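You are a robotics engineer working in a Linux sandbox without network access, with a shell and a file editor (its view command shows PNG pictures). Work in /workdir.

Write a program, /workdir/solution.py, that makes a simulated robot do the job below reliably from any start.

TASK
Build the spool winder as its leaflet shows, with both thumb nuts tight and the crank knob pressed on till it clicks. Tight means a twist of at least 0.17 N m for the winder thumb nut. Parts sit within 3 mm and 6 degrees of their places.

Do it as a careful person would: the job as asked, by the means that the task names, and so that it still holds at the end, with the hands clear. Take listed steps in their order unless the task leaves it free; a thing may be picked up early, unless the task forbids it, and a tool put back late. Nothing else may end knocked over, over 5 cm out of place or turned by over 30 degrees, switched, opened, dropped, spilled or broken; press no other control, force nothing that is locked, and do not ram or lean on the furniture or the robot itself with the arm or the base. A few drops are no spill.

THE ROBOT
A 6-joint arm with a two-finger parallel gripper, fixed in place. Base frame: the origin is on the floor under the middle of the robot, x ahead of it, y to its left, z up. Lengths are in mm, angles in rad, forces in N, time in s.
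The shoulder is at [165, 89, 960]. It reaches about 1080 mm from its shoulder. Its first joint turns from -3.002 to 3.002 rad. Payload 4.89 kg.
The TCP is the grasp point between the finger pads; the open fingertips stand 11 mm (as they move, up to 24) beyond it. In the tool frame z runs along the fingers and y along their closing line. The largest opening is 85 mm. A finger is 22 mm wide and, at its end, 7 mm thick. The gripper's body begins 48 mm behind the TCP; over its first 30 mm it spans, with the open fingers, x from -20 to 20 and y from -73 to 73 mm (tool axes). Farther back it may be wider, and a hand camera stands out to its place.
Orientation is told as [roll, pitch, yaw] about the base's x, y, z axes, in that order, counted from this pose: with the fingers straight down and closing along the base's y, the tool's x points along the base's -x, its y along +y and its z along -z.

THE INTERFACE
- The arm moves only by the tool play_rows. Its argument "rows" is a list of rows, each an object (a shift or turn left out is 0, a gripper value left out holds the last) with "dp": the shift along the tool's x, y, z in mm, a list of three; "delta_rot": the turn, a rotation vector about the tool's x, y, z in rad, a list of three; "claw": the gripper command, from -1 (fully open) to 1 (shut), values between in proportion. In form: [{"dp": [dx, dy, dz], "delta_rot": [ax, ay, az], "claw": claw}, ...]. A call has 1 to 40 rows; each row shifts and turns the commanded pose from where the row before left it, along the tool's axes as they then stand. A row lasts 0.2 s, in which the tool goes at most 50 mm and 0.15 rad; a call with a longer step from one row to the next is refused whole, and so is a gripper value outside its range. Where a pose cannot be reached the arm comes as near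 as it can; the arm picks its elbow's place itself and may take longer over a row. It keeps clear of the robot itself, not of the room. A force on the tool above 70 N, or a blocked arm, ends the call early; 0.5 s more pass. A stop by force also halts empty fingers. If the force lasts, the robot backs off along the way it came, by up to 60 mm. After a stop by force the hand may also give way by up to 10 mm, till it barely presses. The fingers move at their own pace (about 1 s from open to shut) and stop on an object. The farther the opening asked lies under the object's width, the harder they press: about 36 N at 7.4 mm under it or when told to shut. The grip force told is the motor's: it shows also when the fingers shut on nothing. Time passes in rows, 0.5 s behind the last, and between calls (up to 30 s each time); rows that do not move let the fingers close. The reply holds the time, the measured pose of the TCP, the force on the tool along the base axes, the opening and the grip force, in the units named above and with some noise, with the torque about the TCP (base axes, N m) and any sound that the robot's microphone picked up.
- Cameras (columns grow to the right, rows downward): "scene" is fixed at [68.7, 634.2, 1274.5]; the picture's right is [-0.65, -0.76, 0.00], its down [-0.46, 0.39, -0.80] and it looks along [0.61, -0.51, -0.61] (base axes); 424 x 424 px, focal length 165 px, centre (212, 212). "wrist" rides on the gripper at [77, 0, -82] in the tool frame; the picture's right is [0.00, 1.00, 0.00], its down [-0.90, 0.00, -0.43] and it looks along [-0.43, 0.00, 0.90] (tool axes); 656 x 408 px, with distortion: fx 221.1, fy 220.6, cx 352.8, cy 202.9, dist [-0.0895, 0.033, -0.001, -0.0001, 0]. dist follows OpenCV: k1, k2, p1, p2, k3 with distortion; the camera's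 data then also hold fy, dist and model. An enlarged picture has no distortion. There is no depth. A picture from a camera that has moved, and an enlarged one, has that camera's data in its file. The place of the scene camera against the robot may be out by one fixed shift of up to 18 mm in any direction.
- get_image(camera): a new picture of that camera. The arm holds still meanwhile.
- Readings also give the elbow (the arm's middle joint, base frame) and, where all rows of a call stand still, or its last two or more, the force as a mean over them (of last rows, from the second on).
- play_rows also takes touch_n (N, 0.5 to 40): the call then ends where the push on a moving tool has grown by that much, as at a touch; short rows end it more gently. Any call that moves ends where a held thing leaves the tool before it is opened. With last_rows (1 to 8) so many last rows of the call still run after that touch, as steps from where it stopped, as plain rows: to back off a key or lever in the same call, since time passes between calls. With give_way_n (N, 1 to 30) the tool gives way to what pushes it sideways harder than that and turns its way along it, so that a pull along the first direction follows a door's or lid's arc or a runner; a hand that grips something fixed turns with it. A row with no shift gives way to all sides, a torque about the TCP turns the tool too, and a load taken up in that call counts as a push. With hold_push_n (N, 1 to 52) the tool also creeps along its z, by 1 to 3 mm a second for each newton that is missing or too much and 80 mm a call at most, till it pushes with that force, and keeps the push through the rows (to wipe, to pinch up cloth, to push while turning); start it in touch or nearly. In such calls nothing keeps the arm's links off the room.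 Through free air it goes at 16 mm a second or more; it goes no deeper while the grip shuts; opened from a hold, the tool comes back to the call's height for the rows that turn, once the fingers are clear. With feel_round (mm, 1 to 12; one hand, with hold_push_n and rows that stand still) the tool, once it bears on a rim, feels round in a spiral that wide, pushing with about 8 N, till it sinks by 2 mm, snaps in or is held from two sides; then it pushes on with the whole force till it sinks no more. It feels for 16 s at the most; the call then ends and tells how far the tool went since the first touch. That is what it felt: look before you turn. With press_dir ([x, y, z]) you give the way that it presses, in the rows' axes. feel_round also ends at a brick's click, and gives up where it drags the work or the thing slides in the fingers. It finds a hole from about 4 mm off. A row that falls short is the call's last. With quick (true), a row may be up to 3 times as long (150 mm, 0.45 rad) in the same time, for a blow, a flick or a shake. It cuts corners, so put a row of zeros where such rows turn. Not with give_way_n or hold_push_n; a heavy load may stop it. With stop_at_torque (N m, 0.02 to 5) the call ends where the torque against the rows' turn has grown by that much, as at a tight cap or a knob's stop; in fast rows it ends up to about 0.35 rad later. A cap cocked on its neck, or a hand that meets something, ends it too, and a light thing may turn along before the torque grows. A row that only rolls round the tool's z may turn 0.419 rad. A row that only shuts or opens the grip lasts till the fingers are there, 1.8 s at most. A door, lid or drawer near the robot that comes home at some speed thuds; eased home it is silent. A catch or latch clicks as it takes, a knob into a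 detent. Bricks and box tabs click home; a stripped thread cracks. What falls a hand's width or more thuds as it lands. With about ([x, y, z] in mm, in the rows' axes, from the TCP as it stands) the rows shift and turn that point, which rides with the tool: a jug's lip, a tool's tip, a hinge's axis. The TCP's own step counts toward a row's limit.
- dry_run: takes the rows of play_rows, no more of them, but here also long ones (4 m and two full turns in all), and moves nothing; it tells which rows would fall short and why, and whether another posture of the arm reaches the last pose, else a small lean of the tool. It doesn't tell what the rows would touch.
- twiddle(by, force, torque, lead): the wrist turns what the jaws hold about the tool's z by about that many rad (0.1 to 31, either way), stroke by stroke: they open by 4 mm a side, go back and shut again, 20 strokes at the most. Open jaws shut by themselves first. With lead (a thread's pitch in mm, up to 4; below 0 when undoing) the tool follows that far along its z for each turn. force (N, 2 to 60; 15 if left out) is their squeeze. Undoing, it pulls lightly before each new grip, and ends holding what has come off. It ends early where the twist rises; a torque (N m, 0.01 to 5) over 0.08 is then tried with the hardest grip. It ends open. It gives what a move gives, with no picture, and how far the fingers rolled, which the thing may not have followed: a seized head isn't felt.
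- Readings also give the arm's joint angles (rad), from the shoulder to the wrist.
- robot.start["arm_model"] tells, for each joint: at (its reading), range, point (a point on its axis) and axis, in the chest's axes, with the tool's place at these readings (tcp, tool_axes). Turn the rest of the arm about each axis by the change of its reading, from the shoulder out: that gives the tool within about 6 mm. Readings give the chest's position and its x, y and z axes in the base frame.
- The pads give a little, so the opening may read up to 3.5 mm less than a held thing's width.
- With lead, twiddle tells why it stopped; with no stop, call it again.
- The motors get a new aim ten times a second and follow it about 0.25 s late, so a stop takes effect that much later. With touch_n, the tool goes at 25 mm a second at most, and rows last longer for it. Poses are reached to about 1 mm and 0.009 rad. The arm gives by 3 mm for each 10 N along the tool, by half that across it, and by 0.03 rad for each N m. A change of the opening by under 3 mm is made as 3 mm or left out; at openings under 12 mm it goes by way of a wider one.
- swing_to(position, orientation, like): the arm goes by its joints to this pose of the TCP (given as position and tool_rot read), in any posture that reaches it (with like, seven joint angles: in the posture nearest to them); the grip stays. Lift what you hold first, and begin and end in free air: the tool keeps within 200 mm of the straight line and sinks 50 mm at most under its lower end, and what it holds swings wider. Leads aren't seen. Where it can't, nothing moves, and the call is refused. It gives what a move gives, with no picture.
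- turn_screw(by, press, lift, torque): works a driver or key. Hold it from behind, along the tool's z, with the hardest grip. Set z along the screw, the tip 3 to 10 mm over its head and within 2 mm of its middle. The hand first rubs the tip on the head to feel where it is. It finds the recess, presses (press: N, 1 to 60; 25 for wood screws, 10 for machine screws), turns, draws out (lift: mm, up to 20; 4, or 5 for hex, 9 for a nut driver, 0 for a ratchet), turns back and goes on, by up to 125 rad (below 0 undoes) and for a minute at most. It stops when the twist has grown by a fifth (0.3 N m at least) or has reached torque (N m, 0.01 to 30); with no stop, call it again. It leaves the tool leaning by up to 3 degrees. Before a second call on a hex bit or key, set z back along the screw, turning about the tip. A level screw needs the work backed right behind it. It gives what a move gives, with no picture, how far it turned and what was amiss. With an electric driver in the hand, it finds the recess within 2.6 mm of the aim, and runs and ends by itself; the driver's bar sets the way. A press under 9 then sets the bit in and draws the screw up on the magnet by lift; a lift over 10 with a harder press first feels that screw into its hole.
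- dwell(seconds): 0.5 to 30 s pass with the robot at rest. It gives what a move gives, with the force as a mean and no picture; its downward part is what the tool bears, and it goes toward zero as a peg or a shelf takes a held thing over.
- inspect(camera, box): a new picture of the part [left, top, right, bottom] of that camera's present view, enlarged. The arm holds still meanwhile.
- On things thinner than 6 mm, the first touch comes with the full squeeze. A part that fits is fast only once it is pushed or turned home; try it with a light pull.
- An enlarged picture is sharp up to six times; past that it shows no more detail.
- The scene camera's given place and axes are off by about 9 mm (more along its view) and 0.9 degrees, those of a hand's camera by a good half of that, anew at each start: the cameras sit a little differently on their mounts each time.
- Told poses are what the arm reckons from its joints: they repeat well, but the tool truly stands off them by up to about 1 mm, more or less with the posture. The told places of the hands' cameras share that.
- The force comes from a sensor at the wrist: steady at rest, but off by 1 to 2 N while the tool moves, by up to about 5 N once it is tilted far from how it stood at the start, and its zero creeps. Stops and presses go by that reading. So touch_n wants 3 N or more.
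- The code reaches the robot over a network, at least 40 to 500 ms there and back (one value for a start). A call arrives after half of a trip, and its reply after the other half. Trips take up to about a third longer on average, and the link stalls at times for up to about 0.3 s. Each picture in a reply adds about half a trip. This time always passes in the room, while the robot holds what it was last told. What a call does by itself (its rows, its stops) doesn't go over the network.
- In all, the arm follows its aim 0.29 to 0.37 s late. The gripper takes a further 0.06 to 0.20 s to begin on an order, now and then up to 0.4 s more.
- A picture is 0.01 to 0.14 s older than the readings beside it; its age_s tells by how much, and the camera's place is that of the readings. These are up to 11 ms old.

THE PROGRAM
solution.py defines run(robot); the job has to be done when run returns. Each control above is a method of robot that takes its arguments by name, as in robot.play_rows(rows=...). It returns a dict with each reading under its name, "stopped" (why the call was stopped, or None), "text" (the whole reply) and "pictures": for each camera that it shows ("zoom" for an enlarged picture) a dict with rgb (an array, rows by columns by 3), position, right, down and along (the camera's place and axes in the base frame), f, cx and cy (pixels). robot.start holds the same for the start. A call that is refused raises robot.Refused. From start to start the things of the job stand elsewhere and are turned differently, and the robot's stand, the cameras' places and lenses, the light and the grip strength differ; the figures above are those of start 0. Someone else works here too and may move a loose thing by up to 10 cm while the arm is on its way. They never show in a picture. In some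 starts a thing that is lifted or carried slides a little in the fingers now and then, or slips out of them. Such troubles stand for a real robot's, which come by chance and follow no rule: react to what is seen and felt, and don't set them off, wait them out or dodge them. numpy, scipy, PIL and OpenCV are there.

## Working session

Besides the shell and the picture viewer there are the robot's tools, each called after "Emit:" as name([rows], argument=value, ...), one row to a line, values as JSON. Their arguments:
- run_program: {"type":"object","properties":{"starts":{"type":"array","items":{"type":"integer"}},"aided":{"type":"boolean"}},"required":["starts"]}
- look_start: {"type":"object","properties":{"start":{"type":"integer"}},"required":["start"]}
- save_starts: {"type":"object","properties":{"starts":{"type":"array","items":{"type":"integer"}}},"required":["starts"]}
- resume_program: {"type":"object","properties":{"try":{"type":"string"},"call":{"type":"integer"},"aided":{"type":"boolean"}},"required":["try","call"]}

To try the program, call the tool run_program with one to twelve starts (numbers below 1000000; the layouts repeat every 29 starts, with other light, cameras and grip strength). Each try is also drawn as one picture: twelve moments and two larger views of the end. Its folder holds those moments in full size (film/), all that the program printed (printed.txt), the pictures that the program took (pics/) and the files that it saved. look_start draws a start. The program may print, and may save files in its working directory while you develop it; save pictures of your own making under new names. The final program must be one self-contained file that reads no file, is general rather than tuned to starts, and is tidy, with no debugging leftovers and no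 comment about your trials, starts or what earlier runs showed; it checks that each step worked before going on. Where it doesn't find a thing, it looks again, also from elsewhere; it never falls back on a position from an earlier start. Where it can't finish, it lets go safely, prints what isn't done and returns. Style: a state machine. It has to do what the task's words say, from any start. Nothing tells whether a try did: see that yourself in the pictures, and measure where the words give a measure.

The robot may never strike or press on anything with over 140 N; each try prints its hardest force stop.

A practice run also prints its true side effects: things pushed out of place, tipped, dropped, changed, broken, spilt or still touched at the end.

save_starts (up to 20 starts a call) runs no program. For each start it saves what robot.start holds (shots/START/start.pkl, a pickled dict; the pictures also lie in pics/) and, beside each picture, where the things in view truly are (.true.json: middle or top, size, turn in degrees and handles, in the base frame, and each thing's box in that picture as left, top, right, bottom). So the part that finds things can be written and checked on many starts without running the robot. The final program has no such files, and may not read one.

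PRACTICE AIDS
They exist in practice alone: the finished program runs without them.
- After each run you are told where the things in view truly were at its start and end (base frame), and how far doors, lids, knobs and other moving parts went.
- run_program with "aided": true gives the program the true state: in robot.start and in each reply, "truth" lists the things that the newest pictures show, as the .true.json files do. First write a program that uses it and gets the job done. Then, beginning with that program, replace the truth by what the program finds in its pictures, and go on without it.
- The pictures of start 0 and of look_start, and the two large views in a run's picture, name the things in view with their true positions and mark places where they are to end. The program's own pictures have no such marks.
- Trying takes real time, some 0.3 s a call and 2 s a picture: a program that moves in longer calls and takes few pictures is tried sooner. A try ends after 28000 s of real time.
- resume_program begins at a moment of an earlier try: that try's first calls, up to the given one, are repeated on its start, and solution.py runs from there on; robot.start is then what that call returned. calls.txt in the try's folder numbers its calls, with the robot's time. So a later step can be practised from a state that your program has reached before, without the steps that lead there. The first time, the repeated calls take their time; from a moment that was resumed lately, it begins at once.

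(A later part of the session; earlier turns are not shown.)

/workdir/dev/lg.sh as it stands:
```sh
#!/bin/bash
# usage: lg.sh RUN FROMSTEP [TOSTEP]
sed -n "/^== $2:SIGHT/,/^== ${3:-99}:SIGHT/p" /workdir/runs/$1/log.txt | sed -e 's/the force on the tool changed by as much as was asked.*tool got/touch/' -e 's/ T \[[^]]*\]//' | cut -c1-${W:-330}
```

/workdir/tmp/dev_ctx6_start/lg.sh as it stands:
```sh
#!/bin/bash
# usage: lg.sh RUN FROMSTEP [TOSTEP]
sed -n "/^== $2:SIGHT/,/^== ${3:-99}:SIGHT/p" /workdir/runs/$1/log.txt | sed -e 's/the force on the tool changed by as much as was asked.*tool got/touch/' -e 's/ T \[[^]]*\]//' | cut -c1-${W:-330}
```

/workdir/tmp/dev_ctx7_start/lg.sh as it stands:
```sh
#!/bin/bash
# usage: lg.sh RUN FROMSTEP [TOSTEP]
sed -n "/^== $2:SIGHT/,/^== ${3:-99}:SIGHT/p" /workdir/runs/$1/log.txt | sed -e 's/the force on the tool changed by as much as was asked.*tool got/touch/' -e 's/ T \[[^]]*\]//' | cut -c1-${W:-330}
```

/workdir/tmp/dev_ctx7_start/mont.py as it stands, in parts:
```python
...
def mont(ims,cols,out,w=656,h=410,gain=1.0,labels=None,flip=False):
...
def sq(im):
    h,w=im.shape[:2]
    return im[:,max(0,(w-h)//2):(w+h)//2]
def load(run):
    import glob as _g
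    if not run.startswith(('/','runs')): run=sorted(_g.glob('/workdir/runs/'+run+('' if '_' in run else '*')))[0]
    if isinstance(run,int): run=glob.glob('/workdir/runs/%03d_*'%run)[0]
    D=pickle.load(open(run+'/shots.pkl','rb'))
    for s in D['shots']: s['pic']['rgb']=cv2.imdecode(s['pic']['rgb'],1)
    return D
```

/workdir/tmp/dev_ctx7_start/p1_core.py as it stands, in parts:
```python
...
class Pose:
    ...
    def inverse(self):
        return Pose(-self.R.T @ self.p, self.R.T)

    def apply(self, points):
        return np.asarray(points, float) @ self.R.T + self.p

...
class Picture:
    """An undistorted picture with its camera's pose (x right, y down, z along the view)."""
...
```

Emit:
run_program(starts=[10,16,17,19,1,7,12,5,8,14], aided=true)

```text
start 10: the program ran to its end; ended at 2377 s after 1167 calls; force stops 0; side effects: none; picture: runs/027_start10/film.png
truly, at the start (base frame, mm): steel axle middle [649.0, 641.0, 776.0], turned 0.0 degrees; steel axle middle [691.0, 641.0, 776.0], turned 0.0 degrees; steel axle middle [733.0, 641.0, 776.0], turned 0.0 degrees; gear spacer middle [400.0, 367.0, 755.0], turned -91.0 degrees; gear spacer middle [726.0, 725.0, 746.0], turned -108.0 degrees; crank gear middle [32.0, 618.0, 777.0], turned -6.0 degrees; double gear middle [81.0, 458.0, 765.0], turned 141.0 degrees; idler gear middle [241.0, 636.0, 759.0], turned -71.0 degrees; spindle gear middle [199.0, 419.0, 773.0], turned -67.0 degrees; gear bridge middle [442.0, 411.0, 764.0], turned 0.0 degrees; winder crank middle [635.0, 413.0, 763.0], turned -40.0 degrees; spool hub middle [804.0, 425.0, 780.0], turned 76.0 degrees; guide post middle [817.0, 641.0, 810.0], turned 0.0 degrees; guide roller middle [739.0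, 327.0, 753.0], turned 115.0 degrees; winder thumb nut middle [702.0, 491.0, 756.0], turned 169.0 degrees; winder thumb nut middle [620.0, 355.0, 756.0], turned 38.0 degrees
truly, at the end (base frame, mm): steel axle middle [423.0, 536.0, 780.0], turned 15.0 degrees; steel axle middle [480.0, 536.0, 780.0], turned 11.0 degrees; gear spacer middle [480.0, 536.0, 771.0], turned -156.0 degrees; bridge pillar middle [577.0, 536.0, 782.0], turned 3.0 degrees; bridge pillar middle [305.0, 537.0, 782.0], turned 32.0 degrees; crank gear middle [366.0, 537.0, 795.0], turned -91.0 degrees; double gear middle [423.0, 537.0, 781.0], turned 107.0 degrees; idler gear middle [480.0, 536.0, 787.0], turned -107.0 degrees; spindle gear middle [523.0, 537.0, 801.0], turned -73.0 degrees; gear bridge middle [442.0, 537.0, 804.0], turned 0.0 degrees; winder crank middle [382.0, 537.0, 824.0], turned 0.0 degrees; spool hub middle [523.0, 537.0, 841.0], turned 106.0 degrees; guide post middle [435.0, 594.0, 812.0], turned -79.0 degrees; guide roller middle [435.0, 594.0, 860.0], turned -148.0 degrees; winder thumb nut middle [578.0, 536.0, 816.0], turned 108.0 degrees; winder thumb nut middle [306.0, 536.0, 816.0], turned 42.0 degrees
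DROP 0 axle [ 3. 42. 71.]
Setback in FIT: the arm stopped on its way: dropped
Looking for a missing axle.
DROP 2 axle [136.  48.  96.]
Setback in FIT: the arm stopped on its way: dropped
Looking for a missing axle.
DROP 4 spacer [40.  0. 87.]
Setback in FIT: the arm stopped on its way: dropped
Looking for a missing spacer.
DROP 5 spacer [ 80.  -1. 103.]
Setback in FIT: the arm stopped on its way: dropped
Looking for a missing spacer.
DROP 6 crank gear [-239.   65.  101.]
Setback in FIT: the arm stopped on its way: dropped
Looking for a missing crank gear.
DROP 8 idler gear [-133.   82.   66.]
Setback in FIT: the arm stopped on its way: dropped
Looking for a missing idler gear.
DROP 11 pillar [136.  -0. 115.]
Setback in FIT: the arm stopped on its way: dropped
Looking for a missing pillar.
Looking for a missing crank knob.
DROP 12 bridge [  3. -84. 100.]
Setback in FIT: the arm stopped on its way: dropped
A thumb nut bears a twist of 0.30 N m.
DROP 14 thumb nut [188. -16. 105.]
Setback in FIT: the arm stopped on its way: dropped
Looking for a missing thumb nut.
A thumb nut bears a twist of 0.30 N m.
DROP 17 guide post [114.  88. 123.]
Setback in FIT: the arm stopped on its way: dropped
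Looking for a missing guide post.
DROP 18 crank knob [112. -39. 156.]
Setback in SET_DOWN: the arm stopped on its way: dropped
Looking for a missing crank knob.
Setback in PICK: the crank knob is no longer where it was measured
DROP 19 guide roller [ 52.  25. 157.]
Setback in FIT: the arm stopped on its way: dropped
Looking for a missing guide roller.
The spool winder is built.
calls 1167 pics 299 clock 2377.1 real 1637

start 16: the program ran to its end; ended at 3277 s after 1474 calls; force stops 0; side effects: none; picture: runs/027_start16/film.png
truly, at the start (base frame, mm): steel axle middle [841.0, 65.0, 776.0], turned -45.0 degrees; steel axle middle [871.0, 35.0, 776.0], turned -45.0 degrees; steel axle middle [901.0, 6.0, 776.0], turned -45.0 degrees; steel axle middle [931.0, -24.0, 776.0], turned -45.0 degrees; gear spacer middle [665.0, 270.0, 755.0], turned 103.0 degrees; bridge pillar middle [793.0, -160.0, 766.0], turned 126.0 degrees; bridge pillar middle [975.0, 11.0, 749.0], turned -45.0 degrees; crank gear middle [331.0, 432.0, 777.0], turned 25.0 degrees; double gear middle [363.0, 272.0, 765.0], turned 132.0 degrees; idler gear middle [544.0, 343.0, 759.0], turned 71.0 degrees; spindle gear middle [411.0, 202.0, 773.0], turned 47.0 degrees; gear bridge middle [532.0, 49.0, 764.0], turned -45.0 degrees; winder crank middle [685.0, -162.0, 763.0], turned -45.0 degrees; spool hub middle [749.0, -233.0, 780.0], turned -105.0 degrees; guide post middle [960.0, -54.0, 810.0], turned -45.0 degrees; guide roller middle [781.0, -81.0, 757.0], turned -67.0 degrees
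truly, at the end (base frame, mm): steel axle middle [607.0, 151.0, 780.0], turned 80.0 degrees; steel axle middle [648.0, 110.0, 780.0], turned -35.0 degrees; bridge pillar middle [524.0, 234.0, 782.0], turned 155.0 degrees; bridge pillar middle [925.0, 307.0, 749.0], turned -134.0 degrees; crank gear middle [567.0, 191.0, 795.0], turned 46.0 degrees; double gear middle [607.0, 151.0, 781.0], turned 115.0 degrees; idler gear middle [648.0, 111.0, 787.0], turned 44.0 degrees; spindle gear middle [677.0, 80.0, 801.0], turned 42.0 degrees; gear bridge middle [532.0, 49.0, 764.0], turned -45.0 degrees; winder crank middle [685.0, -162.0, 763.0], turned -45.0 degrees; spool hub middle [749.0, -233.0, 780.0], turned -105.0 degrees; guide post middle [960.0, -54.0, 810.0], turned -45.0 degrees; guide roller middle [781.0, -81.0, 757.0], turned -67.0 degrees; winder thumb nut middle [648.0, -86.0, 756.0], turned -118.0 degrees; winder thumb nut middle [1037.0, 60.0, 747.0], turned 54.0 degrees; crank knob middle [923.0, 60.0, 750.0], turned -28.0 degrees
DROP 1 axle [58. 41. 73.]
Setback in FIT: the arm stopped on its way: dropped
Looking for a missing axle.
DROP 3 axle [ 80.  -1. 129.]
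Setback in FIT: the arm stopped on its way: dropped
Looking for a missing axle.
Looking for a missing axle.
Looking for a missing axle.
Looking for a missing axle.
Looking for a missing axle.
Looking for a missing axle.
Looking for a missing axle.
Looking for a missing axle.
Looking for a missing axle.
Looking for a missing axle.
Looking for a missing axle.
Looking for a missing axle.
Looking for a missing axle.
DROP 4 spacer [40.  0. 88.]
Setback in FIT: the arm stopped on its way: dropped
Looking for a missing spacer.
DROP 11 pillar [-38. 118.  63.]
Setback in SET_DOWN: the arm stopped on its way: dropped
Looking for a missing pillar.
Looking for a missing crank knob.
Looking for a missing pillar.
Looking for a missing pillar.
Looking for a missing crank knob.
Looking for a missing crank knob.
Looking for a missing pillar.
Looking for a missing crank knob.
Looking for a missing pillar.
Looking for a missing pillar.
Looking for a missing pillar.
Looking for a missing pillar.
Looking for a missing pillar.
Looking for a missing crank knob.
Looking for a missing pillar.
Looking for a missing crank knob.
Looking for a missing pillar.
Looking for a missing pillar.
Looking for a missing crank knob.
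GAVE UP at 11 pillar
Not done: pillar, bridge, thumb nut, thumb nut, crank, spool hub, guide post, crank knob, guide roller
calls 1474 pics 527 clock 3276.7 real 2371

start 17: the program ran to its end; ended at 2088 s after 1008 calls; force stops 0; side effects: none; picture: runs/027_start17/film.png
truly, at the start (base frame, mm): steel axle middle [871.0, 177.0, 776.0], turned -45.0 degrees; steel axle middle [901.0, 147.0, 776.0], turned -45.0 degrees; steel axle middle [931.0, 117.0, 776.0], turned -45.0 degrees; gear spacer middle [735.0, 84.0, 755.0], turned 47.0 degrees; gear spacer middle [548.0, 84.0, 755.0], turned -136.0 degrees; bridge pillar middle [960.0, 270.0, 757.0], turned -61.0 degrees; bridge pillar middle [834.0, 328.0, 757.0], turned -20.0 degrees; crank gear middle [420.0, 581.0, 779.0], turned 114.0 degrees; double gear middle [301.0, 506.0, 765.0], turned -79.0 degrees; idler gear middle [385.0, 366.0, 759.0], turned 105.0 degrees; spindle gear middle [457.0, 438.0, 773.0], turned 128.0 degrees; gear bridge middle [532.0, 190.0, 764.0], turned -45.0 degrees; winder crank middle [725.0, 365.0, 763.0], turned 105.0 degrees; spool hub middle [643.0, 6.0, 780.0], turned 46.0 degrees; guide post middle [960.0, 88.0, 810.0], turned -45.0 degrees; guide roller middle [954.0, 156.0, 753.0], turned -14.0 degrees
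truly, at the end (base frame, mm): steel axle middle [608.0, 292.0, 780.0], turned -35.0 degrees; steel axle middle [648.0, 252.0, 780.0], turned -34.0 degrees; crank gear middle [567.0, 333.0, 795.0], turned 45.0 degrees; double gear middle [608.0, 292.0, 781.0], turned -94.0 degrees; idler gear middle [649.0, 252.0, 787.0], turned 94.0 degrees; spindle gear middle [678.0, 221.0, 801.0], turned 95.0 degrees; gear bridge middle [621.0, 279.0, 804.0], turned -45.0 degrees; winder crank middle [579.0, 322.0, 824.0], turned -45.0 degrees; spool hub middle [678.0, 221.0, 841.0], turned 4.0 degrees; guide post middle [658.0, 325.0, 812.0], turned -30.0 degrees; guide roller middle [657.0, 325.0, 860.0], turned -43.0 degrees; winder thumb nut middle [525.0, 376.0, 816.0], turned 31.0 degrees; crank knob middle [593.0, 307.0, 836.0], turned 77.0 degrees; winder base middle [631.0, 288.0, 786.0], turned -45.0 degrees; winder kit board middle [601.0, 256.0, 751.0], turned -45.0 degrees; towel middle [789.0, 465.0, 767.0], its own corners [[746.0, 423.0, 741.0], [839.0, 417.0, 759.0], [760.0, 405.0, 790.0], [706.0, 557.0, 741.0]], 22% lying open
DROP 2 axle [38. -1. 73.]
Setback in FIT: the arm stopped on its way: dropped
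Looking for a missing axle.
DROP 3 axle [242.  77. 126.]
Setback in FIT: the arm stopped on its way: dropped
Looking for a missing axle.
DROP 5 spacer [  89. -149.   53.]
Setback in FIT: the arm stopped on its way: dropped
DROP 10 pillar [-135.   -0.  116.]
Setback in FIT: the arm stopped on its way: dropped
Looking for a missing pillar.
DROP 12 bridge [ 1.  0. 98.]
Setback in FIT: the arm stopped on its way: dropped
Looking for a missing bridge.
DROP 13 thumb nut [ 36. 119.  60.]
Setback in FIT: the arm stopped on its way: dropped
Looking for a missing thumb nut.
A thumb nut bears a twist of 0.30 N m.
DROP 14 thumb nut [220. -74.  87.]
Setback in FIT: the arm stopped on its way: dropped
Looking for a missing thumb nut.
A thumb nut bears a twist of 0.30 N m.
The spool winder is built.
calls 1008 pics 266 clock 2088.4 real 1453

start 19: the program ran to its end; ended at 3366 s after 1437 calls; force stops 0; side effects: none; picture: runs/027_start19/film.png
truly, at the start (base frame, mm): steel axle middle [549.0, 691.0, 776.0], turned 0.0 degrees; steel axle middle [591.0, 691.0, 776.0], turned 0.0 degrees; steel axle middle [633.0, 691.0, 776.0], turned 0.0 degrees; steel axle middle [675.0, 691.0, 776.0], turned 0.0 degrees; gear spacer middle [537.0, 568.0, 755.0], turned -131.0 degrees; gear spacer middle [538.0, 790.0, 746.0], turned -81.0 degrees; bridge pillar middle [586.0, 834.0, 757.0], turned -53.0 degrees; bridge pillar middle [737.0, 489.0, 766.0], turned 5.0 degrees; crank gear middle [28.0, 670.0, 779.0], turned 18.0 degrees; double gear middle [-16.0, 505.0, 765.0], turned -17.0 degrees; idler gear middle [143.0, 692.0, 759.0], turned 145.0 degrees; spindle gear middle [147.0, 412.0, 773.0], turned -109.0 degrees; gear bridge middle [342.0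, 461.0, 764.0], turned 0.0 degrees; winder crank middle [415.0, 720.0, 763.0], turned -116.0 degrees; spool hub middle [698.0, 414.0, 780.0], turned 124.0 degrees; guide post middle [717.0, 691.0, 810.0], turned 0.0 degrees
truly, at the end (base frame, mm): crank gear middle [267.0, 586.0, 795.0], turned 4.0 degrees; double gear middle [325.0, 586.0, 781.0], turned -38.0 degrees; idler gear middle [382.0, 586.0, 787.0], turned 88.0 degrees; spindle gear middle [424.0, 586.0, 801.0], turned -136.0 degrees; gear bridge middle [344.0, 586.0, 804.0], turned 0.0 degrees; winder crank middle [283.0, 588.0, 819.0], turned 3.0 degrees; spool hub middle [363.0, 461.0, 780.0], turned 139.0 degrees; guide post middle [153.0, 600.0, 757.0], turned 179.0 degrees; guide roller middle [503.0, 481.0, 757.0], turned 21.0 degrees; winder thumb nut middle [479.0, 586.0, 816.0], turned 48.0 degrees; winder thumb nut middle [207.0, 586.0, 816.0], turned -32.0 degrees; crank knob middle [484.0, 401.0, 759.0], turned 21.0 degrees; winder base middle [344.0, 599.0, 786.0], turned 0.0 degrees; winder kit board middle [345.0, 556.0, 751.0], turned 0.0 degrees; towel middle [329.0, 837.0, 767.0], its own corners [[328.0, 777.0, 741.0], [399.0, 838.0, 759.0], [351.0, 774.0, 790.0], [206.0, 843.0, 741.0]], 22% lying open
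DROP 0 axle [-57.  12.  73.]
Setback in FIT: the arm stopped on its way: dropped
Looking for a missing axle.
Setback in FIT: the arm stopped on its way: stopped in row 14: the held thing left the tool; the commanded pose is now the measured one
Looking for a missing axle.
DROP 1 axle [37. 31. 73.]
Setback in FIT: the arm stopped on its way: dropped
Looking for a missing axle.
DROP 2 axle [97. 31. 71.]
Setback in FIT: the arm stopped on its way: dropped
Looking for a missing axle.
DROP 4 spacer [149.  -9. 103.]
Setback in FIT: the arm stopped on its way: dropped
DROP 7 double gear [-246.  -27.   78.]
Setback in FIT: the arm stopped on its way: dropped
Looking for a missing double gear.
Setback in FIT: the arm stopped on its way: stopped in row 5: the held thing left the tool; the commanded pose is now the measured one
Looking for a missing double gear.
DROP 8 idler gear [-152.   94.   66.]
Setback in FIT: the arm stopped on its way: dropped
DROP 9 spindle gear [-137. -116.   61.]
Setback in FIT: the arm stopped on its way: dropped
Looking for a missing spindle gear.
Setback in FIT: the arm stopped on its way: stopped in row 13: the held thing left the tool; the commanded pose is now the measured one
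Looking for a missing pillar.
Looking for a missing thumb nut.
DROP 13 thumb nut [144. -42. 105.]
Setback in FIT: the arm stopped on its way: dropped
Looking for a missing thumb nut.
A thumb nut bears a twist of 0.30 N m.
A thumb nut bears a twist of 0.30 N m.
DROP 15 crank [-32.  49. 103.]
Setback in FIT: the arm stopped on its way: dropped
Looking for a missing crank.
Setback in CHECK: the crank stands 7.6 mm off its seat
Setback in CHECK: the crank stands 7.2 mm off its seat
Setback in CHECK: the crank stands 7.2 mm off its seat
Setback in CHECK: the crank stands 6.8 mm off its seat
Setback in CHECK: the crank stands 6.8 mm off its seat
Setback in CHECK: the crank stands 7.0 mm off its seat
Setback in CHECK: the crank stands 7.1 mm off its seat
Setback in CHECK: the crank stands 6.9 mm off its seat
GAVE UP at 15 crank
Not done: crank, spool hub, guide post, crank knob, guide roller
calls 1437 pics 355 clock 3366.1 real 2461

start 1: the program ran to its end; ended at 2532 s after 1028 calls; force stops 0; side effects: none; picture: runs/027_start1/film.png
truly, at the start (base frame, mm): steel axle middle [901.0, 76.0, 776.0], turned -45.0 degrees; steel axle middle [931.0, 47.0, 776.0], turned -45.0 degrees; gear spacer middle [754.0, 313.0, 746.0], turned -117.0 degrees; bridge pillar middle [820.0, 276.0, 757.0], turned -166.0 degrees; bridge pillar middle [625.0, -72.0, 766.0], turned 62.0 degrees; crank gear middle [408.0, 499.0, 779.0], turned -55.0 degrees; double gear middle [263.0, 457.0, 756.0], turned -52.0 degrees; idler gear middle [546.0, 430.0, 759.0], turned -24.0 degrees; spindle gear middle [317.0, 305.0, 773.0], turned 132.0 degrees; gear bridge middle [532.0, 119.0, 764.0], turned -45.0 degrees; winder crank middle [830.0, 69.0, 763.0],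 turned 18.0 degrees; spool hub middle [824.0, -95.0, 780.0], turned 6.0 degrees; guide post middle [960.0, 17.0, 810.0], turned -45.0 degrees; guide roller middle [714.0, -160.0, 757.0], turned 60.0 degrees; winder thumb nut middle [682.0, -127.0, 756.0], turned -168.0 degrees; crank knob middle [852.0, -12.0, 759.0], turned -169.0 degrees
truly, at the end (base frame, mm): steel axle middle [608.0, 221.0, 780.0], turned -24.0 degrees; steel axle middle [648.0, 181.0, 780.0], turned 21.0 degrees; gear spacer middle [678.0, 151.0, 771.0], turned 6.0 degrees; bridge pillar middle [717.0, 112.0, 782.0], turned 89.0 degrees; crank gear middle [568.0, 262.0, 795.0], turned -42.0 degrees; double gear middle [608.0, 222.0, 781.0], turned -80.0 degrees; idler gear middle [648.0, 181.0, 787.0], turned -116.0 degrees; spindle gear middle [678.0, 151.0, 801.0], turned 104.0 degrees; gear bridge middle [621.0, 208.0, 804.0], turned -45.0 degrees; winder crank middle [755.0, 83.0, 760.0], turned -43.0 degrees; spool hub middle [825.0, -95.0, 780.0], turned 6.0 degrees; guide post middle [960.0, 17.0, 810.0], turned -45.0 degrees; guide roller middle [714.0, -160.0, 757.0], turned 60.0 degrees; winder thumb nut middle [717.0, 112.0, 816.0], turned -159.0 degrees; crank knob middle [852.0, -14.0, 759.0], turned -87.0 degrees; winder kit board middle [601.0, 185.0, 751.0], turned -45.0 degrees
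DROP 1 axle [55. 43. 73.]
Setback in FIT: the arm stopped on its way: dropped
Looking for a missing axle.
DROP 2 axle [116.  44.  71.]
Setback in FIT: the arm stopped on its way: dropped
Looking for a missing axle.
DROP 4 spacer [39.  1. 88.]
Setback in FIT: the arm stopped on its way: dropped
Looking for a missing spacer.
DROP 6 crank gear [-244.   49.   80.]
Setback in FIT: the arm stopped on its way: dropped
Looking for a missing crank gear.
DROP 8 idler gear [-78.  64. 114.]
Setback in FIT: the arm stopped on its way: dropped
Looking for a missing idler gear.
DROP 10 pillar [-93.  51. 116.]
Setback in FIT: the arm stopped on its way: dropped
Looking for a missing pillar.
DROP 11 pillar [156. -39. 113.]
Setback in FIT: the arm stopped on its way: dropped
Looking for a missing pillar.
DROP 12 bridge [-0.  0. 99.]
Setback in FIT: the arm stopped on its way: dropped
Looking for a missing bridge.
A thumb nut bears a twist of 0.30 N m.
A thumb nut bears a twist of 0.30 N m.
DROP 15 crank [103.  41. 103.]
Setback in FIT: the arm stopped on its way: dropped
Looking for a missing crank.
Setback in SHIFT: the hand has no room to take or fit the crank
Setback in SHIFT: the hand has no room to take or fit the crank
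Looking for a missing crank.
Looking for a missing crank.
Looking for a missing crank.
Setback in SHIFT: the hand has no room to take or fit the crank
Setback in SHIFT: the hand has no room to take or fit the crank
Setback in SHIFT: the hand has no room to take or fit the crank
Looking for a missing crank.
Looking for a missing crank.
GAVE UP at 15 crank
Not done: crank, spool hub, guide post, crank knob, guide roller
calls 1028 pics 300 clock 2532.2 real 2001

start 7: the program ran to its end; ended at 3013 s after 1393 calls; force stops 0; side effects: none; picture: runs/027_start7/film.png
truly, at the start (base frame, mm): steel axle middle [599.0, 691.0, 776.0], turned 0.0 degrees; steel axle middle [641.0, 691.0, 776.0], turned 0.0 degrees; steel axle middle [683.0, 691.0, 776.0], turned 0.0 degrees; steel axle middle [725.0, 691.0, 776.0], turned 0.0 degrees; gear spacer middle [518.0, 503.0, 755.0], turned -9.0 degrees; gear spacer middle [654.0, 735.0, 746.0], turned 123.0 degrees; bridge pillar middle [506.0, 409.0, 766.0], turned 35.0 degrees; bridge pillar middle [695.0, 656.0, 766.0], turned 49.0 degrees; crank gear middle [130.0, 621.0, 779.0], turned -90.0 degrees; double gear middle [4.0, 537.0, 765.0], turned 73.0 degrees; idler gear middle [155.0, 455.0, 759.0], turned 126.0 degrees; spindle gear middle [77.0, 434.0, 773.0], turned 101.0 degrees; gear bridge middle [392.0, 461.0, 764.0], turned 0.0 degrees; winder crank middle [538.0, 751.0, 754.0], turned -21.0 degrees; spool hub middle [649.0, 389.0, 780.0], turned -176.0 degrees; guide post middle [767.0, 691.0, 810.0], turned 0.0 degrees
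truly, at the end (base frame, mm): steel axle middle [373.0, 586.0, 780.0], turned 7.0 degrees; steel axle middle [431.0, 586.0, 780.0], turned 54.0 degrees; gear spacer middle [431.0, 586.0, 771.0], turned -54.0 degrees; bridge pillar middle [528.0, 585.0, 782.0], turned 41.0 degrees; crank gear middle [316.0, 586.0, 795.0], turned -89.0 degrees; double gear middle [374.0, 586.0, 781.0], turned 41.0 degrees; idler gear middle [431.0, 586.0, 787.0], turned 81.0 degrees; spindle gear middle [474.0, 586.0, 801.0], turned 73.0 degrees; gear bridge middle [392.0, 586.0, 804.0], turned 0.0 degrees; winder crank middle [332.0, 587.0, 824.0], turned 1.0 degrees; spool hub middle [474.0, 585.0, 841.0], turned 162.0 degrees; guide post middle [386.0, 644.0, 812.0], turned 56.0 degrees; guide roller middle [386.0, 644.0, 860.0], turned 21.0 degrees; winder thumb nut middle [528.0, 586.0, 816.0], turned 17.0 degrees; winder thumb nut middle [256.0, 586.0, 816.0], turned -71.0 degrees; crank knob middle [353.0, 587.0, 836.0], turned 85.0 degrees
DROP 2 axle [74. 18. 94.]
Setback in FIT: the arm stopped on its way: dropped
Looking for a missing axle.
DROP 7 double gear [-205.    6.  126.]
Setback in FIT: the arm stopped on its way: dropped
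Looking for a missing double gear.
DROP 11 pillar [157.  10. 115.]
Setback in FIT: the arm stopped on its way: dropped
Looking for a missing pillar.
DROP 12 bridge [  3. -63.  98.]
Setback in FIT: the arm stopped on its way: dropped
Looking for a missing bridge.
DROP 13 thumb nut [ 29.  -9. 107.]
Setback in FIT: the arm stopped on its way: dropped
Looking for a missing thumb nut.
A thumb nut bears a twist of 0.30 N m.
DROP 14 thumb nut [  72. -134.   43.]
Setback in SET_DOWN: the arm stopped on its way: dropped
Looking for a missing thumb nut.
A thumb nut bears a twist of 0.30 N m.
DROP 15 crank [-17.  64. 105.]
Setback in FIT: the arm stopped on its way: dropped
Looking for a missing crank.
DROP 17 guide post [  9.  60. 141.]
Setback in FIT: the arm stopped on its way: dropped
Looking for a missing guide post.
DROP 18 crank knob [ 77.  30. 158.]
Setback in SET_DOWN: the arm stopped on its way: dropped
Looking for a missing crank knob.
The spool winder is built.
calls 1393 pics 403 clock 3013.2 real 1805

start 12: the program ran to its end; ended at 2247 s after 1009 calls; force stops 0; side effects: none; picture: runs/027_start12/film.png
truly, at the start (base frame, mm): steel axle middle [599.0, 641.0, 776.0], turned 0.0 degrees; steel axle middle [641.0, 641.0, 776.0], turned 0.0 degrees; steel axle middle [683.0, 641.0, 776.0], turned 0.0 degrees; steel axle middle [725.0, 641.0, 776.0], turned 0.0 degrees; gear spacer middle [532.0, 463.0, 755.0], turned 39.0 degrees; gear spacer middle [773.0, 585.0, 755.0], turned -120.0 degrees; bridge pillar middle [778.0, 464.0, 766.0], turned -7.0 degrees; bridge pillar middle [779.0, 783.0, 757.0], turned 87.0 degrees; crank gear middle [-20.0, 611.0, 777.0], turned 154.0 degrees; double gear middle [-38.0, 458.0, 756.0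], turned -87.0 degrees; idler gear middle [139.0, 429.0, 759.0], turned -169.0 degrees; spindle gear middle [176.0, 541.0, 773.0], turned -20.0 degrees; gear bridge middle [392.0, 411.0, 764.0], turned 0.0 degrees; winder crank middle [602.0, 395.0, 763.0], turned 154.0 degrees; spool hub middle [700.0, 350.0, 780.0], turned -119.0 degrees; guide post middle [767.0, 641.0, 810.0], turned 0.0 degrees
truly, at the end (base frame, mm): steel axle middle [373.0, 537.0, 780.0], turned -3.0 degrees; steel axle middle [430.0, 536.0, 780.0], turned 11.0 degrees; gear spacer middle [430.0, 537.0, 771.0], turned 41.0 degrees; bridge pillar middle [528.0, 535.0, 782.0], turned 35.0 degrees; crank gear middle [315.0, 537.0, 795.0], turned 176.0 degrees; double gear middle [373.0, 538.0, 781.0], turned -108.0 degrees; idler gear middle [430.0, 536.0, 787.0], turned 152.0 degrees; spindle gear middle [473.0, 537.0, 801.0], turned -45.0 degrees; gear bridge middle [392.0, 537.0, 804.0], turned -1.0 degrees; winder crank middle [332.0, 537.0, 824.0], turned -3.0 degrees; spool hub middle [473.0, 537.0, 841.0], turned -133.0 degrees; guide post middle [386.0, 595.0, 812.0], turned 15.0 degrees; guide roller middle [385.0, 595.0, 860.0], turned 37.0 degrees; winder thumb nut middle [256.0, 538.0, 816.0], turned 34.0 degrees; winder thumb nut middle [527.0, 536.0, 816.0], turned 40.0 degrees; crank knob middle [352.0, 535.0, 836.0], turned -125.0 degrees
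DROP 0 axle [135.  90.  73.]
Setback in FIT: the arm stopped on its way: dropped
Looking for a missing axle.
DROP 1 axle [97. 59. 72.]
Setback in FIT: the arm stopped on its way: dropped
Looking for a missing axle.
DROP 3 axle [241.  74. 125.]
Setback in FIT: the arm stopped on its way: dropped
Looking for a missing axle.
Setback in PICK: the spacer is no longer where it was measured
Looking for a missing spacer.
DROP 5 spacer [120.  12. 104.]
Setback in FIT: the arm stopped on its way: dropped
Looking for a missing spacer.
DROP 7 double gear [-18.   2. 126.]
Setback in FIT: the arm stopped on its way: dropped
Looking for a missing double gear.
DROP 10 pillar [-64.  14. 115.]
Setback in FIT: the arm stopped on its way: dropped
Looking for a missing pillar.
DROP 11 pillar [170.  26. 119.]
Setback in FIT: the arm stopped on its way: dropped
Looking for a missing pillar.
DROP 12 bridge [  2. -41.  98.]
Setback in FIT: the arm stopped on its way: dropped
Looking for a missing bridge.
DROP 13 thumb nut [24. 79. 68.]
Setback in FIT: the arm stopped on its way: dropped
Looking for a missing thumb nut.
A thumb nut bears a twist of 0.30 N m.
A thumb nut bears a twist of 0.30 N m.
The spool winder is built.
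calls 1009 pics 259 clock 2247.0 real 1470

start 5: the program ran to its end; ended at 3655 s after 1450 calls; force stops 0; side effects: wd hub on the floor; picture: runs/027_start5/film.png
truly, at the start (base frame, mm): steel axle middle [912.0, 136.0, 776.0], turned -45.0 degrees; gear spacer middle [956.0, 182.0, 746.0], turned 2.0 degrees; gear spacer middle [740.0, -109.0, 755.0], turned -179.0 degrees; bridge pillar middle [1009.0, 113.0, 749.0], turned -42.0 degrees; crank gear middle [473.0, 514.0, 779.0], turned 18.0 degrees; double gear middle [351.0, 416.0, 765.0], turned -134.0 degrees; idler gear middle [462.0, 332.0, 759.0], turned -103.0 degrees; spindle gear middle [535.0, 365.0, 773.0], turned 40.0 degrees; gear bridge middle [603.0, 119.0, 764.0], turned -45.0 degrees; winder crank middle [797.0, -27.0, 763.0], turned 56.0 degrees; spool hub middle [849.0, -112.0, 780.0], turned -45.0 degrees; guide post middle [1031.0, 17.0, 810.0], turned -45.0 degrees; guide roller middle [619.0, -14.0, 753.0], turned -90.0 degrees; winder thumb nut middle [868.0, 242.0, 749.0], turned 9.0 degrees; winder base middle [701.0, 216.0, 786.0], turned -45.0 degrees; winder kit board middle [672.0, 185.0, 751.0], turned -45.0 degrees
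truly, at the end (base frame, mm): crank gear middle [638.0, 262.0, 795.0], turned -47.0 degrees; double gear middle [678.0, 221.0, 781.0], turned -160.0 degrees; gear bridge middle [692.0, 207.0, 804.0], turned -45.0 degrees; winder crank middle [650.0, 250.0, 824.0], turned -47.0 degrees; spool hub middle [574.0, -251.0, 31.0], turned -13.0 degrees; guide post middle [1031.0, 17.0, 810.0], turned -45.0 degrees; crank knob middle [969.0, -24.0, 759.0], turned 173.0 degrees; winder leaflet middle [1168.0, 343.0, 873.0], turned -46.0 degrees; folded teal t-shirt middle [1062.0, -198.0, 771.0], turned -44.0 degrees; folded teal t-shirt middle [1065.0, -189.0, 750.0], turned -46.0 degrees; teal t-shirt middle [1274.0, -2.0, 775.0], its own corners (two of the hem, then the upper outer ends) [[1334.0, -27.0, 741.0], [1265.0, -24.0, 741.0], [1206.0, 82.0, 741.0], [1284.0, 43.0, 741.0]], the middle of its top edge [1278.0, 25.0, 816.0], 17% lying open
DROP 1 axle [117.  67.  72.]
Setback in FIT: the arm stopped on its way: dropped
Looking for a missing axle.
DROP 3 axle [241.  74. 133.]
Setback in FIT: the arm stopped on its way: dropped
Looking for a missing axle.
DROP 4 spacer [135. 103.  60.]
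Setback in FIT: the arm stopped on its way: dropped
Looking for a missing spacer.
Setback in FIT: the arm stopped on its way: stopped in row 9: the held thing left the tool; the commanded pose is now the measured one
Looking for a missing double gear.
DROP 8 idler gear [-157.  -33.  115.]
Setback in FIT: the arm stopped on its way: dropped
Looking for a missing idler gear.
DROP 9 spindle gear [-75.  18. 115.]
Setback in FIT: the arm stopped on its way: dropped
Looking for a missing spindle gear.
DROP 10 pillar [219. 144. 101.]
Setback in FIT: the arm stopped on its way: dropped
Looking for a missing pillar.
DROP 12 bridge [  3. -84.  98.]
Setback in FIT: the arm stopped on its way: dropped
DROP 13 thumb nut [-38.  80.  78.]
Setback in FIT: the arm stopped on its way: dropped
Looking for a missing thumb nut.
A thumb nut bears a twist of 0.30 N m.
Setback in FIT: the arm stopped on its way: stopped in row 1: the held thing left the tool; the commanded pose is now the measured one
A thumb nut bears a twist of 0.30 N m.
DROP 15 crank [161. -60. 103.]
Setback in FIT: the arm stopped on its way: dropped
Looking for a missing crank.
DROP 16 spool hub [ 81.   1. 128.]
Setback in FIT: the arm stopped on its way: dropped
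Looking for a missing spool hub.
Looking for a missing spool hub.
Looking for a missing spool hub.
Looking for a missing spool hub.
Looking for a missing spool hub.
Looking for a missing spool hub.
Looking for a missing spool hub.
GAVE UP at 16 spool hub
Not done: spool hub, guide post, crank knob, guide roller
calls 1450 pics 431 clock 3655.2 real 2626

start 8: the program ran to its end; ended at 3328 s after 1357 calls; force stops 0; side effects: none; picture: runs/027_start8/film.png
truly, at the start (base frame, mm): steel axle middle [641.0, 641.0, 776.0], turned 0.0 degrees; steel axle middle [683.0, 641.0, 776.0], turned 0.0 degrees; steel axle middle [725.0, 641.0, 776.0], turned 0.0 degrees; gear spacer middle [360.0, 632.0, 755.0], turned 79.0 degrees; bridge pillar middle [474.0, 316.0, 749.0], turned 179.0 degrees; bridge pillar middle [772.0, 369.0, 766.0], turned -80.0 degrees; crank gear middle [64.0, 630.0, 779.0], turned 102.0 degrees; double gear middle [12.0, 493.0, 765.0], turned 117.0 degrees; idler gear middle [173.0, 493.0, 759.0], turned -10.0 degrees; spindle gear middle [146.0, 395.0, 773.0], turned -156.0 degrees; gear bridge middle [392.0, 411.0, 764.0], turned 0.0 degrees; winder crank middle [625.0, 449.0, 763.0], turned -41.0 degrees; spool hub middle [675.0, 360.0, 780.0], turned -154.0 degrees; guide post middle [767.0, 641.0, 810.0], turned 0.0 degrees; guide roller middle [535.0, 342.0, 757.0], turned -27.0 degrees; winder thumb nut middle [407.0, 663.0, 756.0], turned 84.0 degrees
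truly, at the end (base frame, mm): steel axle middle [373.0, 536.0, 780.0], turned 11.0 degrees; steel axle middle [430.0, 537.0, 780.0], turned 0.0 degrees; gear spacer middle [430.0, 536.0, 771.0], turned 74.0 degrees; bridge pillar middle [528.0, 536.0, 782.0], turned -61.0 degrees; crank gear middle [315.0, 536.0, 795.0], turned 93.0 degrees; double gear middle [373.0, 536.0, 781.0], turned 92.0 degrees; idler gear middle [430.0, 537.0, 787.0], turned -51.0 degrees; spindle gear middle [473.0, 535.0, 801.0], turned 147.0 degrees; gear bridge middle [392.0, 536.0, 804.0], turned 0.0 degrees; winder crank middle [332.0, 537.0, 824.0], turned 3.0 degrees; spool hub middle [473.0, 535.0, 841.0], turned -126.0 degrees; guide post middle [386.0, 594.0, 812.0], turned 87.0 degrees; guide roller middle [386.0, 594.0, 860.0], turned 22.0 degrees; winder thumb nut middle [256.0, 536.0, 816.0], turned 59.0 degrees; winder thumb nut middle [528.0, 536.0, 816.0], turned 86.0 degrees; crank knob middle [352.0, 538.0, 836.0], turned 108.0 degrees
DROP 2 axle [38.  1. 72.]
Setback in FIT: the arm stopped on its way: dropped
Looking for a missing axle.
DROP 3 axle [199.  58. 125.]
Setback in FIT: the arm stopped on its way: dropped
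Looking for a missing axle.
DROP 4 spacer [38. -1. 85.]
Setback in FIT: the arm stopped on its way: dropped
Looking for a missing spacer.
DROP 6 crank gear [-133.   33.  123.]
Setback in FIT: the arm stopped on its way: dropped
Looking for a missing crank gear.
DROP 8 idler gear [-140.  -16.  115.]
Setback in FIT: the arm stopped on its way: dropped
Looking for a missing idler gear.
DROP 9 spindle gear [-142.  -64.   90.]
Setback in FIT: the arm stopped on its way: dropped
Looking for a missing spindle gear.
DROP 10 pillar [  32. -142.   58.]
Setback in FIT: the arm stopped on its way: dropped
Looking for a missing pillar.
DROP 11 pillar [253. -63.  88.]
Setback in FIT: the arm stopped on its way: dropped
Looking for a missing pillar.
DROP 12 bridge [  3. -64.  99.]
Setback in FIT: the arm stopped on its way: dropped
Looking for a missing bridge.
DROP 13 thumb nut [-58.  73. 102.]
Setback in FIT: the arm stopped on its way: dropped
Looking for a missing thumb nut.
A thumb nut bears a twist of 0.30 N m.
DROP 14 thumb nut [237.  24.  74.]
Setback in FIT: the arm stopped on its way: dropped
Looking for a missing thumb nut.
A thumb nut bears a twist of 0.30 N m.
DROP 15 crank [178. -56. 104.]
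Setback in FIT: the arm stopped on its way: dropped
Setback in FIT: the hub does not sink onto its square
DROP 17 guide post [182. 103. 115.]
Setback in FIT: the arm stopped on its way: dropped
Looking for a missing guide post.
DROP 18 crank knob [262. -50. 100.]
Setback in FIT: the arm stopped on its way: dropped
Looking for a missing crank knob.
DROP 19 guide roller [ 96. -81. 152.]
Setback in FIT: the arm stopped on its way: dropped
Looking for a missing guide roller.
The spool winder is built.
calls 1357 pics 324 clock 3327.3 real 2231

start 14: the program ran to its end; ended at 3608 s after 1355 calls; force stops 0; side effects: none; picture: runs/027_start14/film.png
truly, at the start (base frame, mm): gear spacer middle [738.0, 63.0, 755.0], turned 5.0 degrees; gear spacer middle [590.0, -72.0, 746.0], turned -47.0 degrees; bridge pillar middle [544.0, 13.0, 766.0], turned -155.0 degrees; crank gear middle [332.0, 601.0, 774.0], turned 5.0 degrees; double gear middle [255.0, 472.0, 765.0], turned -16.0 degrees; idler gear middle [303.0, 288.0, 759.0], turned -21.0 degrees; spindle gear middle [508.0, 445.0, 773.0], turned -106.0 degrees; gear bridge middle [497.0, 155.0, 764.0], turned -45.0 degrees; winder crank middle [693.0, 11.0, 763.0], turned -140.0 degrees; spool hub middle [770.0, -11.0, 780.0], turned 143.0 degrees; guide post middle [925.0, 52.0, 810.0], turned -45.0 degrees; guide roller middle [981.0, 198.0, 748.0], turned 130.0 degrees; winder thumb nut middle [713.0, 351.0, 747.0], turned -12.0 degrees; winder thumb nut middle [668.0, -99.0, 756.0], turned -78.0 degrees; crank knob middle [929.0, 158.0, 750.0], turned 48.0 degrees; winder base middle [595.0, 252.0, 786.0], turned -45.0 degrees
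truly, at the end (base frame, mm): steel axle middle [572.0, 257.0, 780.0], turned -34.0 degrees; steel axle middle [612.0, 216.0, 780.0], turned -12.0 degrees; gear spacer middle [612.0, 216.0, 771.0], turned 44.0 degrees; bridge pillar middle [682.0, 147.0, 782.0], turned 47.0 degrees; crank gear middle [531.0, 297.0, 795.0], turned -47.0 degrees; double gear middle [572.0, 257.0, 781.0], turned -36.0 degrees; idler gear middle [612.0, 215.0, 787.0], turned -91.0 degrees; spindle gear middle [643.0, 186.0, 801.0], turned -121.0 degrees; gear bridge middle [586.0, 243.0, 804.0], turned -45.0 degrees; winder crank middle [542.0, 285.0, 824.0], turned -46.0 degrees; spool hub middle [643.0, 186.0, 841.0], turned -121.0 degrees; guide post middle [622.0, 288.0, 812.0], turned -30.0 degrees; guide roller middle [622.0, 288.0, 860.0], turned 118.0 degrees; winder thumb nut middle [489.0, 339.0, 816.0], turned 67.0 degrees; winder thumb nut middle [681.0, 147.0, 816.0], turned -98.0 degrees; crank knob middle [557.0, 270.0, 836.0], turned 167.0 degrees
DROP 1 axle [115.  69.  74.]
Setback in FIT: the arm stopped on its way: dropped
Looking for a missing axle.
Looking for a missing axle.
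Looking for a missing axle.
Looking for a missing axle.
Looking for a missing axle.
Looking for a missing axle.
Looking for a missing axle.
DROP 3 axle [158.  75.  73.]
Setback in FIT: the arm stopped on its way: dropped
DROP 4 spacer [104.   1. 103.]
Setback in FIT: the arm stopped on its way: dropped
Looking for a missing spacer.
DROP 6 crank gear [-177.   46.  124.]
Setback in FIT: the arm stopped on its way: dropped
Looking for a missing crank gear.
DROP 9 spindle gear [22. 33. 98.]
Setback in FIT: the arm stopped on its way: dropped
Looking for a missing spindle gear.
DROP 11 pillar [177.  -1. 112.]
Setback in FIT: the arm stopped on its way: dropped
Looking for a missing pillar.
Looking for a missing pillar.
Looking for a missing pillar.
Looking for a missing pillar.
Looking for a missing crank knob.
DROP 13 thumb nut [-98.  53. 104.]
Setback in FIT: the arm stopped on its way: dropped
Looking for a missing thumb nut.
A thumb nut bears a twist of 0.30 N m.
A thumb nut bears a twist of 0.30 N m.
DROP 16 spool hub [143.  -5. 129.]
Setback in FIT: the arm stopped on its way: dropped
Looking for a missing spool hub.
DROP 19 guide roller [ 76. 126. 130.]
Setback in FIT: the arm stopped on its way: dropped
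Looking for a missing guide roller.
The spool winder is built.
calls 1355 pics 399 clock 3607.5 real 2201
```

```bash
cd /workdir; W=130 dev/lg.sh 027_start19 15 | grep -v "^locate.*False" | head -60; cat > /tmp/a.py <<'E'
exec(open('/workdir/dev/ov.py').read())
D=load('027_start19'); m=Pose(*D['m']); kit=Pose(*D['kit'])
sh=[s for s in D['shots'] if s['tag'].startswith('15:') and s['tag'].split(':')[1] not in ('SEARCH','SURVEY')]
sh=sh[5:23]
for s in sh:
    t=[ (kit.inverse().apply(np.array(t['centre'],float)).round().tolist(),t['tilt']) for t in (s['truth'] or []) if t['name']=='winder crank']
    print(s['call'],s['tag'],t,end='; ')
mont([sq((Picture(s['pic'],m,D['gains'],s['op']).rgb*1.15).clip(0,255).astype(np.uint8)) for s in sh],6,'/tmp/v.png',260,240,labels=['%d %s'%(s['call'],s['tag']) for s in sh])
E
OMP_NUM_THREADS=1 python3 /tmp/a.py
```

```text
== 15:SIGHT crank call 1121 clock 2638.8 real 1744
sight q 0.61 [-0.05  0.4  -0.38] spin 92
plan crank cost 0.75 slant 0 lean 0 0  open 38.0 38.0 drop 0.0 
last look q 0.63 share 1.00 [-0.04 -0.17  0.16]
   grip F [-0.6 -0.   0.8] op 25.5 t 2673.0 
DROP 15 crank [-32.  49. 103.]
Setback in FIT: the arm stopped on its way: dropped
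== 15:RECOVER crank call 1143 clock 2681.8 real 1759
Looking for a missing crank.
== 15:SEARCH crank call 1145 clock 2685.2 real 1760
adopt crank 0.40 [ -7. 123.  -1.] tilt 1
locate crank 2 True q 0.57 lead 0.02 tilt 173
locate crank 3 True q 0.48 lead 0.01 tilt 172
locate crank 4 True q 0.50 lead 0.01 tilt 172
plan crank NONE
plan crank NONE
   push F [-1.  -0.2  0.5] op 0.0 t 2797.0 
locate crank 2 True q 0.50 lead 0.02 tilt 9
locate crank 3 True q 0.55 lead 0.01 tilt 172
locate crank 4 True q 0.54 lead 0.00 tilt 9
plan crank cost 0.72 slant 0 lean 9 0  open 38.0 38.0 drop 0.0 
last look q 0.64 share 1.00 [ 0.07 -0.21 -0.02]
   grip F [-0.6 -0.1  1.2] op 26.0 t 2869.6 
in hand q 0.41 share 0.91 [-1.23 -0.57 -0.53] [ 0.   1.1 -0.4]
aim [ 0.29 -0.44 18.59]
   lower gap 8.2 F [-0.9 -0.4  0.8] op 26.0 t 2882.4 stopped in row 11: touch
   lower gap 7.3 F [-1.7 -0.2  1.4] op 26.0 t 2884.8 stopped in row 8: touch
   bear gap 7.3 F [-2.1 -1.1  4. ] op 26.0 t 2888.5 
   lower gap 6.9 F [-1.4 -0.6  2.2] op 26.0 t 2890.9 stopped in row 8: touch
   bear gap 7.1 F [-0.8 -0.8  3.1] op 26.0 t 2894.6 
   lower gap 6.4 F [-1.9 -0.7  3.2] op 26.0 t 2897.2 stopped in row 9: touch
on seat q 0.42 [0.89 0.31 7.56] tilt 8.0
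Setback in CHECK: the crank stands 7.6 mm off its seat
== 15:RECOVER crank call 1210 clock 2909.0 real 2032
plan crank cost 0.69 slant 0 lean 11 0  open 38.0 38.0 drop 0.0 
last look q 0.53 share 1.00 [-0.18  0.11  0.12]
   grip F [-0.8 -0.1  1. ] op 25.5 t 2927.8 
in hand q 0.55 share 0.75 [ 0.33 -0.58 -0.52] [-0.1  0.6  0. ]
aim [ 0.89 -0.07 18.75]
   lower gap 8.0 F [-1.1  0.4  0.4] op 25.5 t 2940.9 stopped in row 11: touch
   lower gap 7.5 F [-1.2  0.3  1. ] op 25.5 t 2943.4 stopped in row 8: touch
   bear gap 7.3 F [-1.7  0.4  5.3] op 25.5 t 2947.2 
   lower gap 6.9 F [-1.5  0.5  1.5] op 25.5 t 2949.6 stopped in row 8: touch
   bear gap 6.9 F [-1.  -0.2  3.5] op 25.5 t 2953.4 
   lower gap 6.5 F [-1.9 -0.2  2.5] op 25.5 t 2955.7 stopped in row 7: touch
on seat q 0.34 [-0.76  0.01  7.07] tilt 5.9
on seat q 0.27 [-0.8   0.09  7.18] tilt 5.4
Setback in CHECK: the crank stands 7.2 mm off its seat
== 15:RECOVER crank call 1242 clock 2973.4 real 2088
plan crank cost 0.69 slant 0 lean 12 0  open 38.0 38.0 drop 0.0 
last look q 0.55 share 1.00 [-0.48  0.13  0.02]
   grip F [-0.6  0.   0.8] op 25.5 t 2991.8 
in hand q 0.55 share 0.75 [-0.14 -0.57 -0.51] [-0.2  0.5 -0.2]
aim [ 0.34  0.45 19.06]
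   lower gap 8.2 F [-0.4  0.6  0.4] op 25.5 t 3002.0 stopped in row 11: touch
   lower gap 7.3 F [-1.   0.1  0.5] op 25.5 t 3004.6 stopped in row 9: touch
   bear gap 7.2 F [-1.5  0.2  3.1] op 25.5 t 3008.4 
   lower gap 6.8 F [-1.7 -0.4  1.2] op 25.5 t 3010.6 stopped in row 7: touch
   bear gap 6.7 F [-0.9 -0.3  4.6] op 25.5 t 3014.3 
   lower gap 6.4 F [-2.  -0.2  1.7] op 25.5 t 3016.6 stopped in row 7: touch
1161 15:LOCATE [([-7.0, 126.0, -14.0], 171)]; 1163 15:LOCATE [([-7.0, 126.0, -14.0], 171)]; 1165 15:LOCATE [([-7.0, 126.0, -14.0], 171)]; 1167 15:LOCATE [([-7.0, 126.0, -14.0], 171)]; 1175 15:LOCATE [([19.0, 125.0, -14.0], 171)]; 1177 15:LOCATE [([19.0, 125.0, -14.0], 171)]; 1180 15:LOCATE [([19.0, 125.0, -14.0], 171)]; 1183 15:LOCATE [([19.0, 125.0, -14.0], 171)]; 1186 15:PICK [([19.0, 125.0, -14.0], 171)]; 1196 15:FIT [([-59.0, -0.0, 73.0], 179)]; 1208 15:CHECK [([-60.0, 1.0, 54.0], 169)]; 1210 15:CHECK [([-60.0, 1.0, 54.0], 169)]; 1212 15:LOCATE [([-60.0, 1.0, 54.0], 169)]; 1214 15:LOCATE [([-60.0, 1.0, 54.0], 169)]; 1217 15:PICK [([-60.0, 1.0, 54.0], 169)]; 1224 15:FIT [([-60.0, 1.0, 74.0], 179)]; 1238 15:CHECK [([-60.0, 2.0, 54.0], 168)]; 1240 15:CHECK [([-60.0, 2.0, 54.0], 168)]; 
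```

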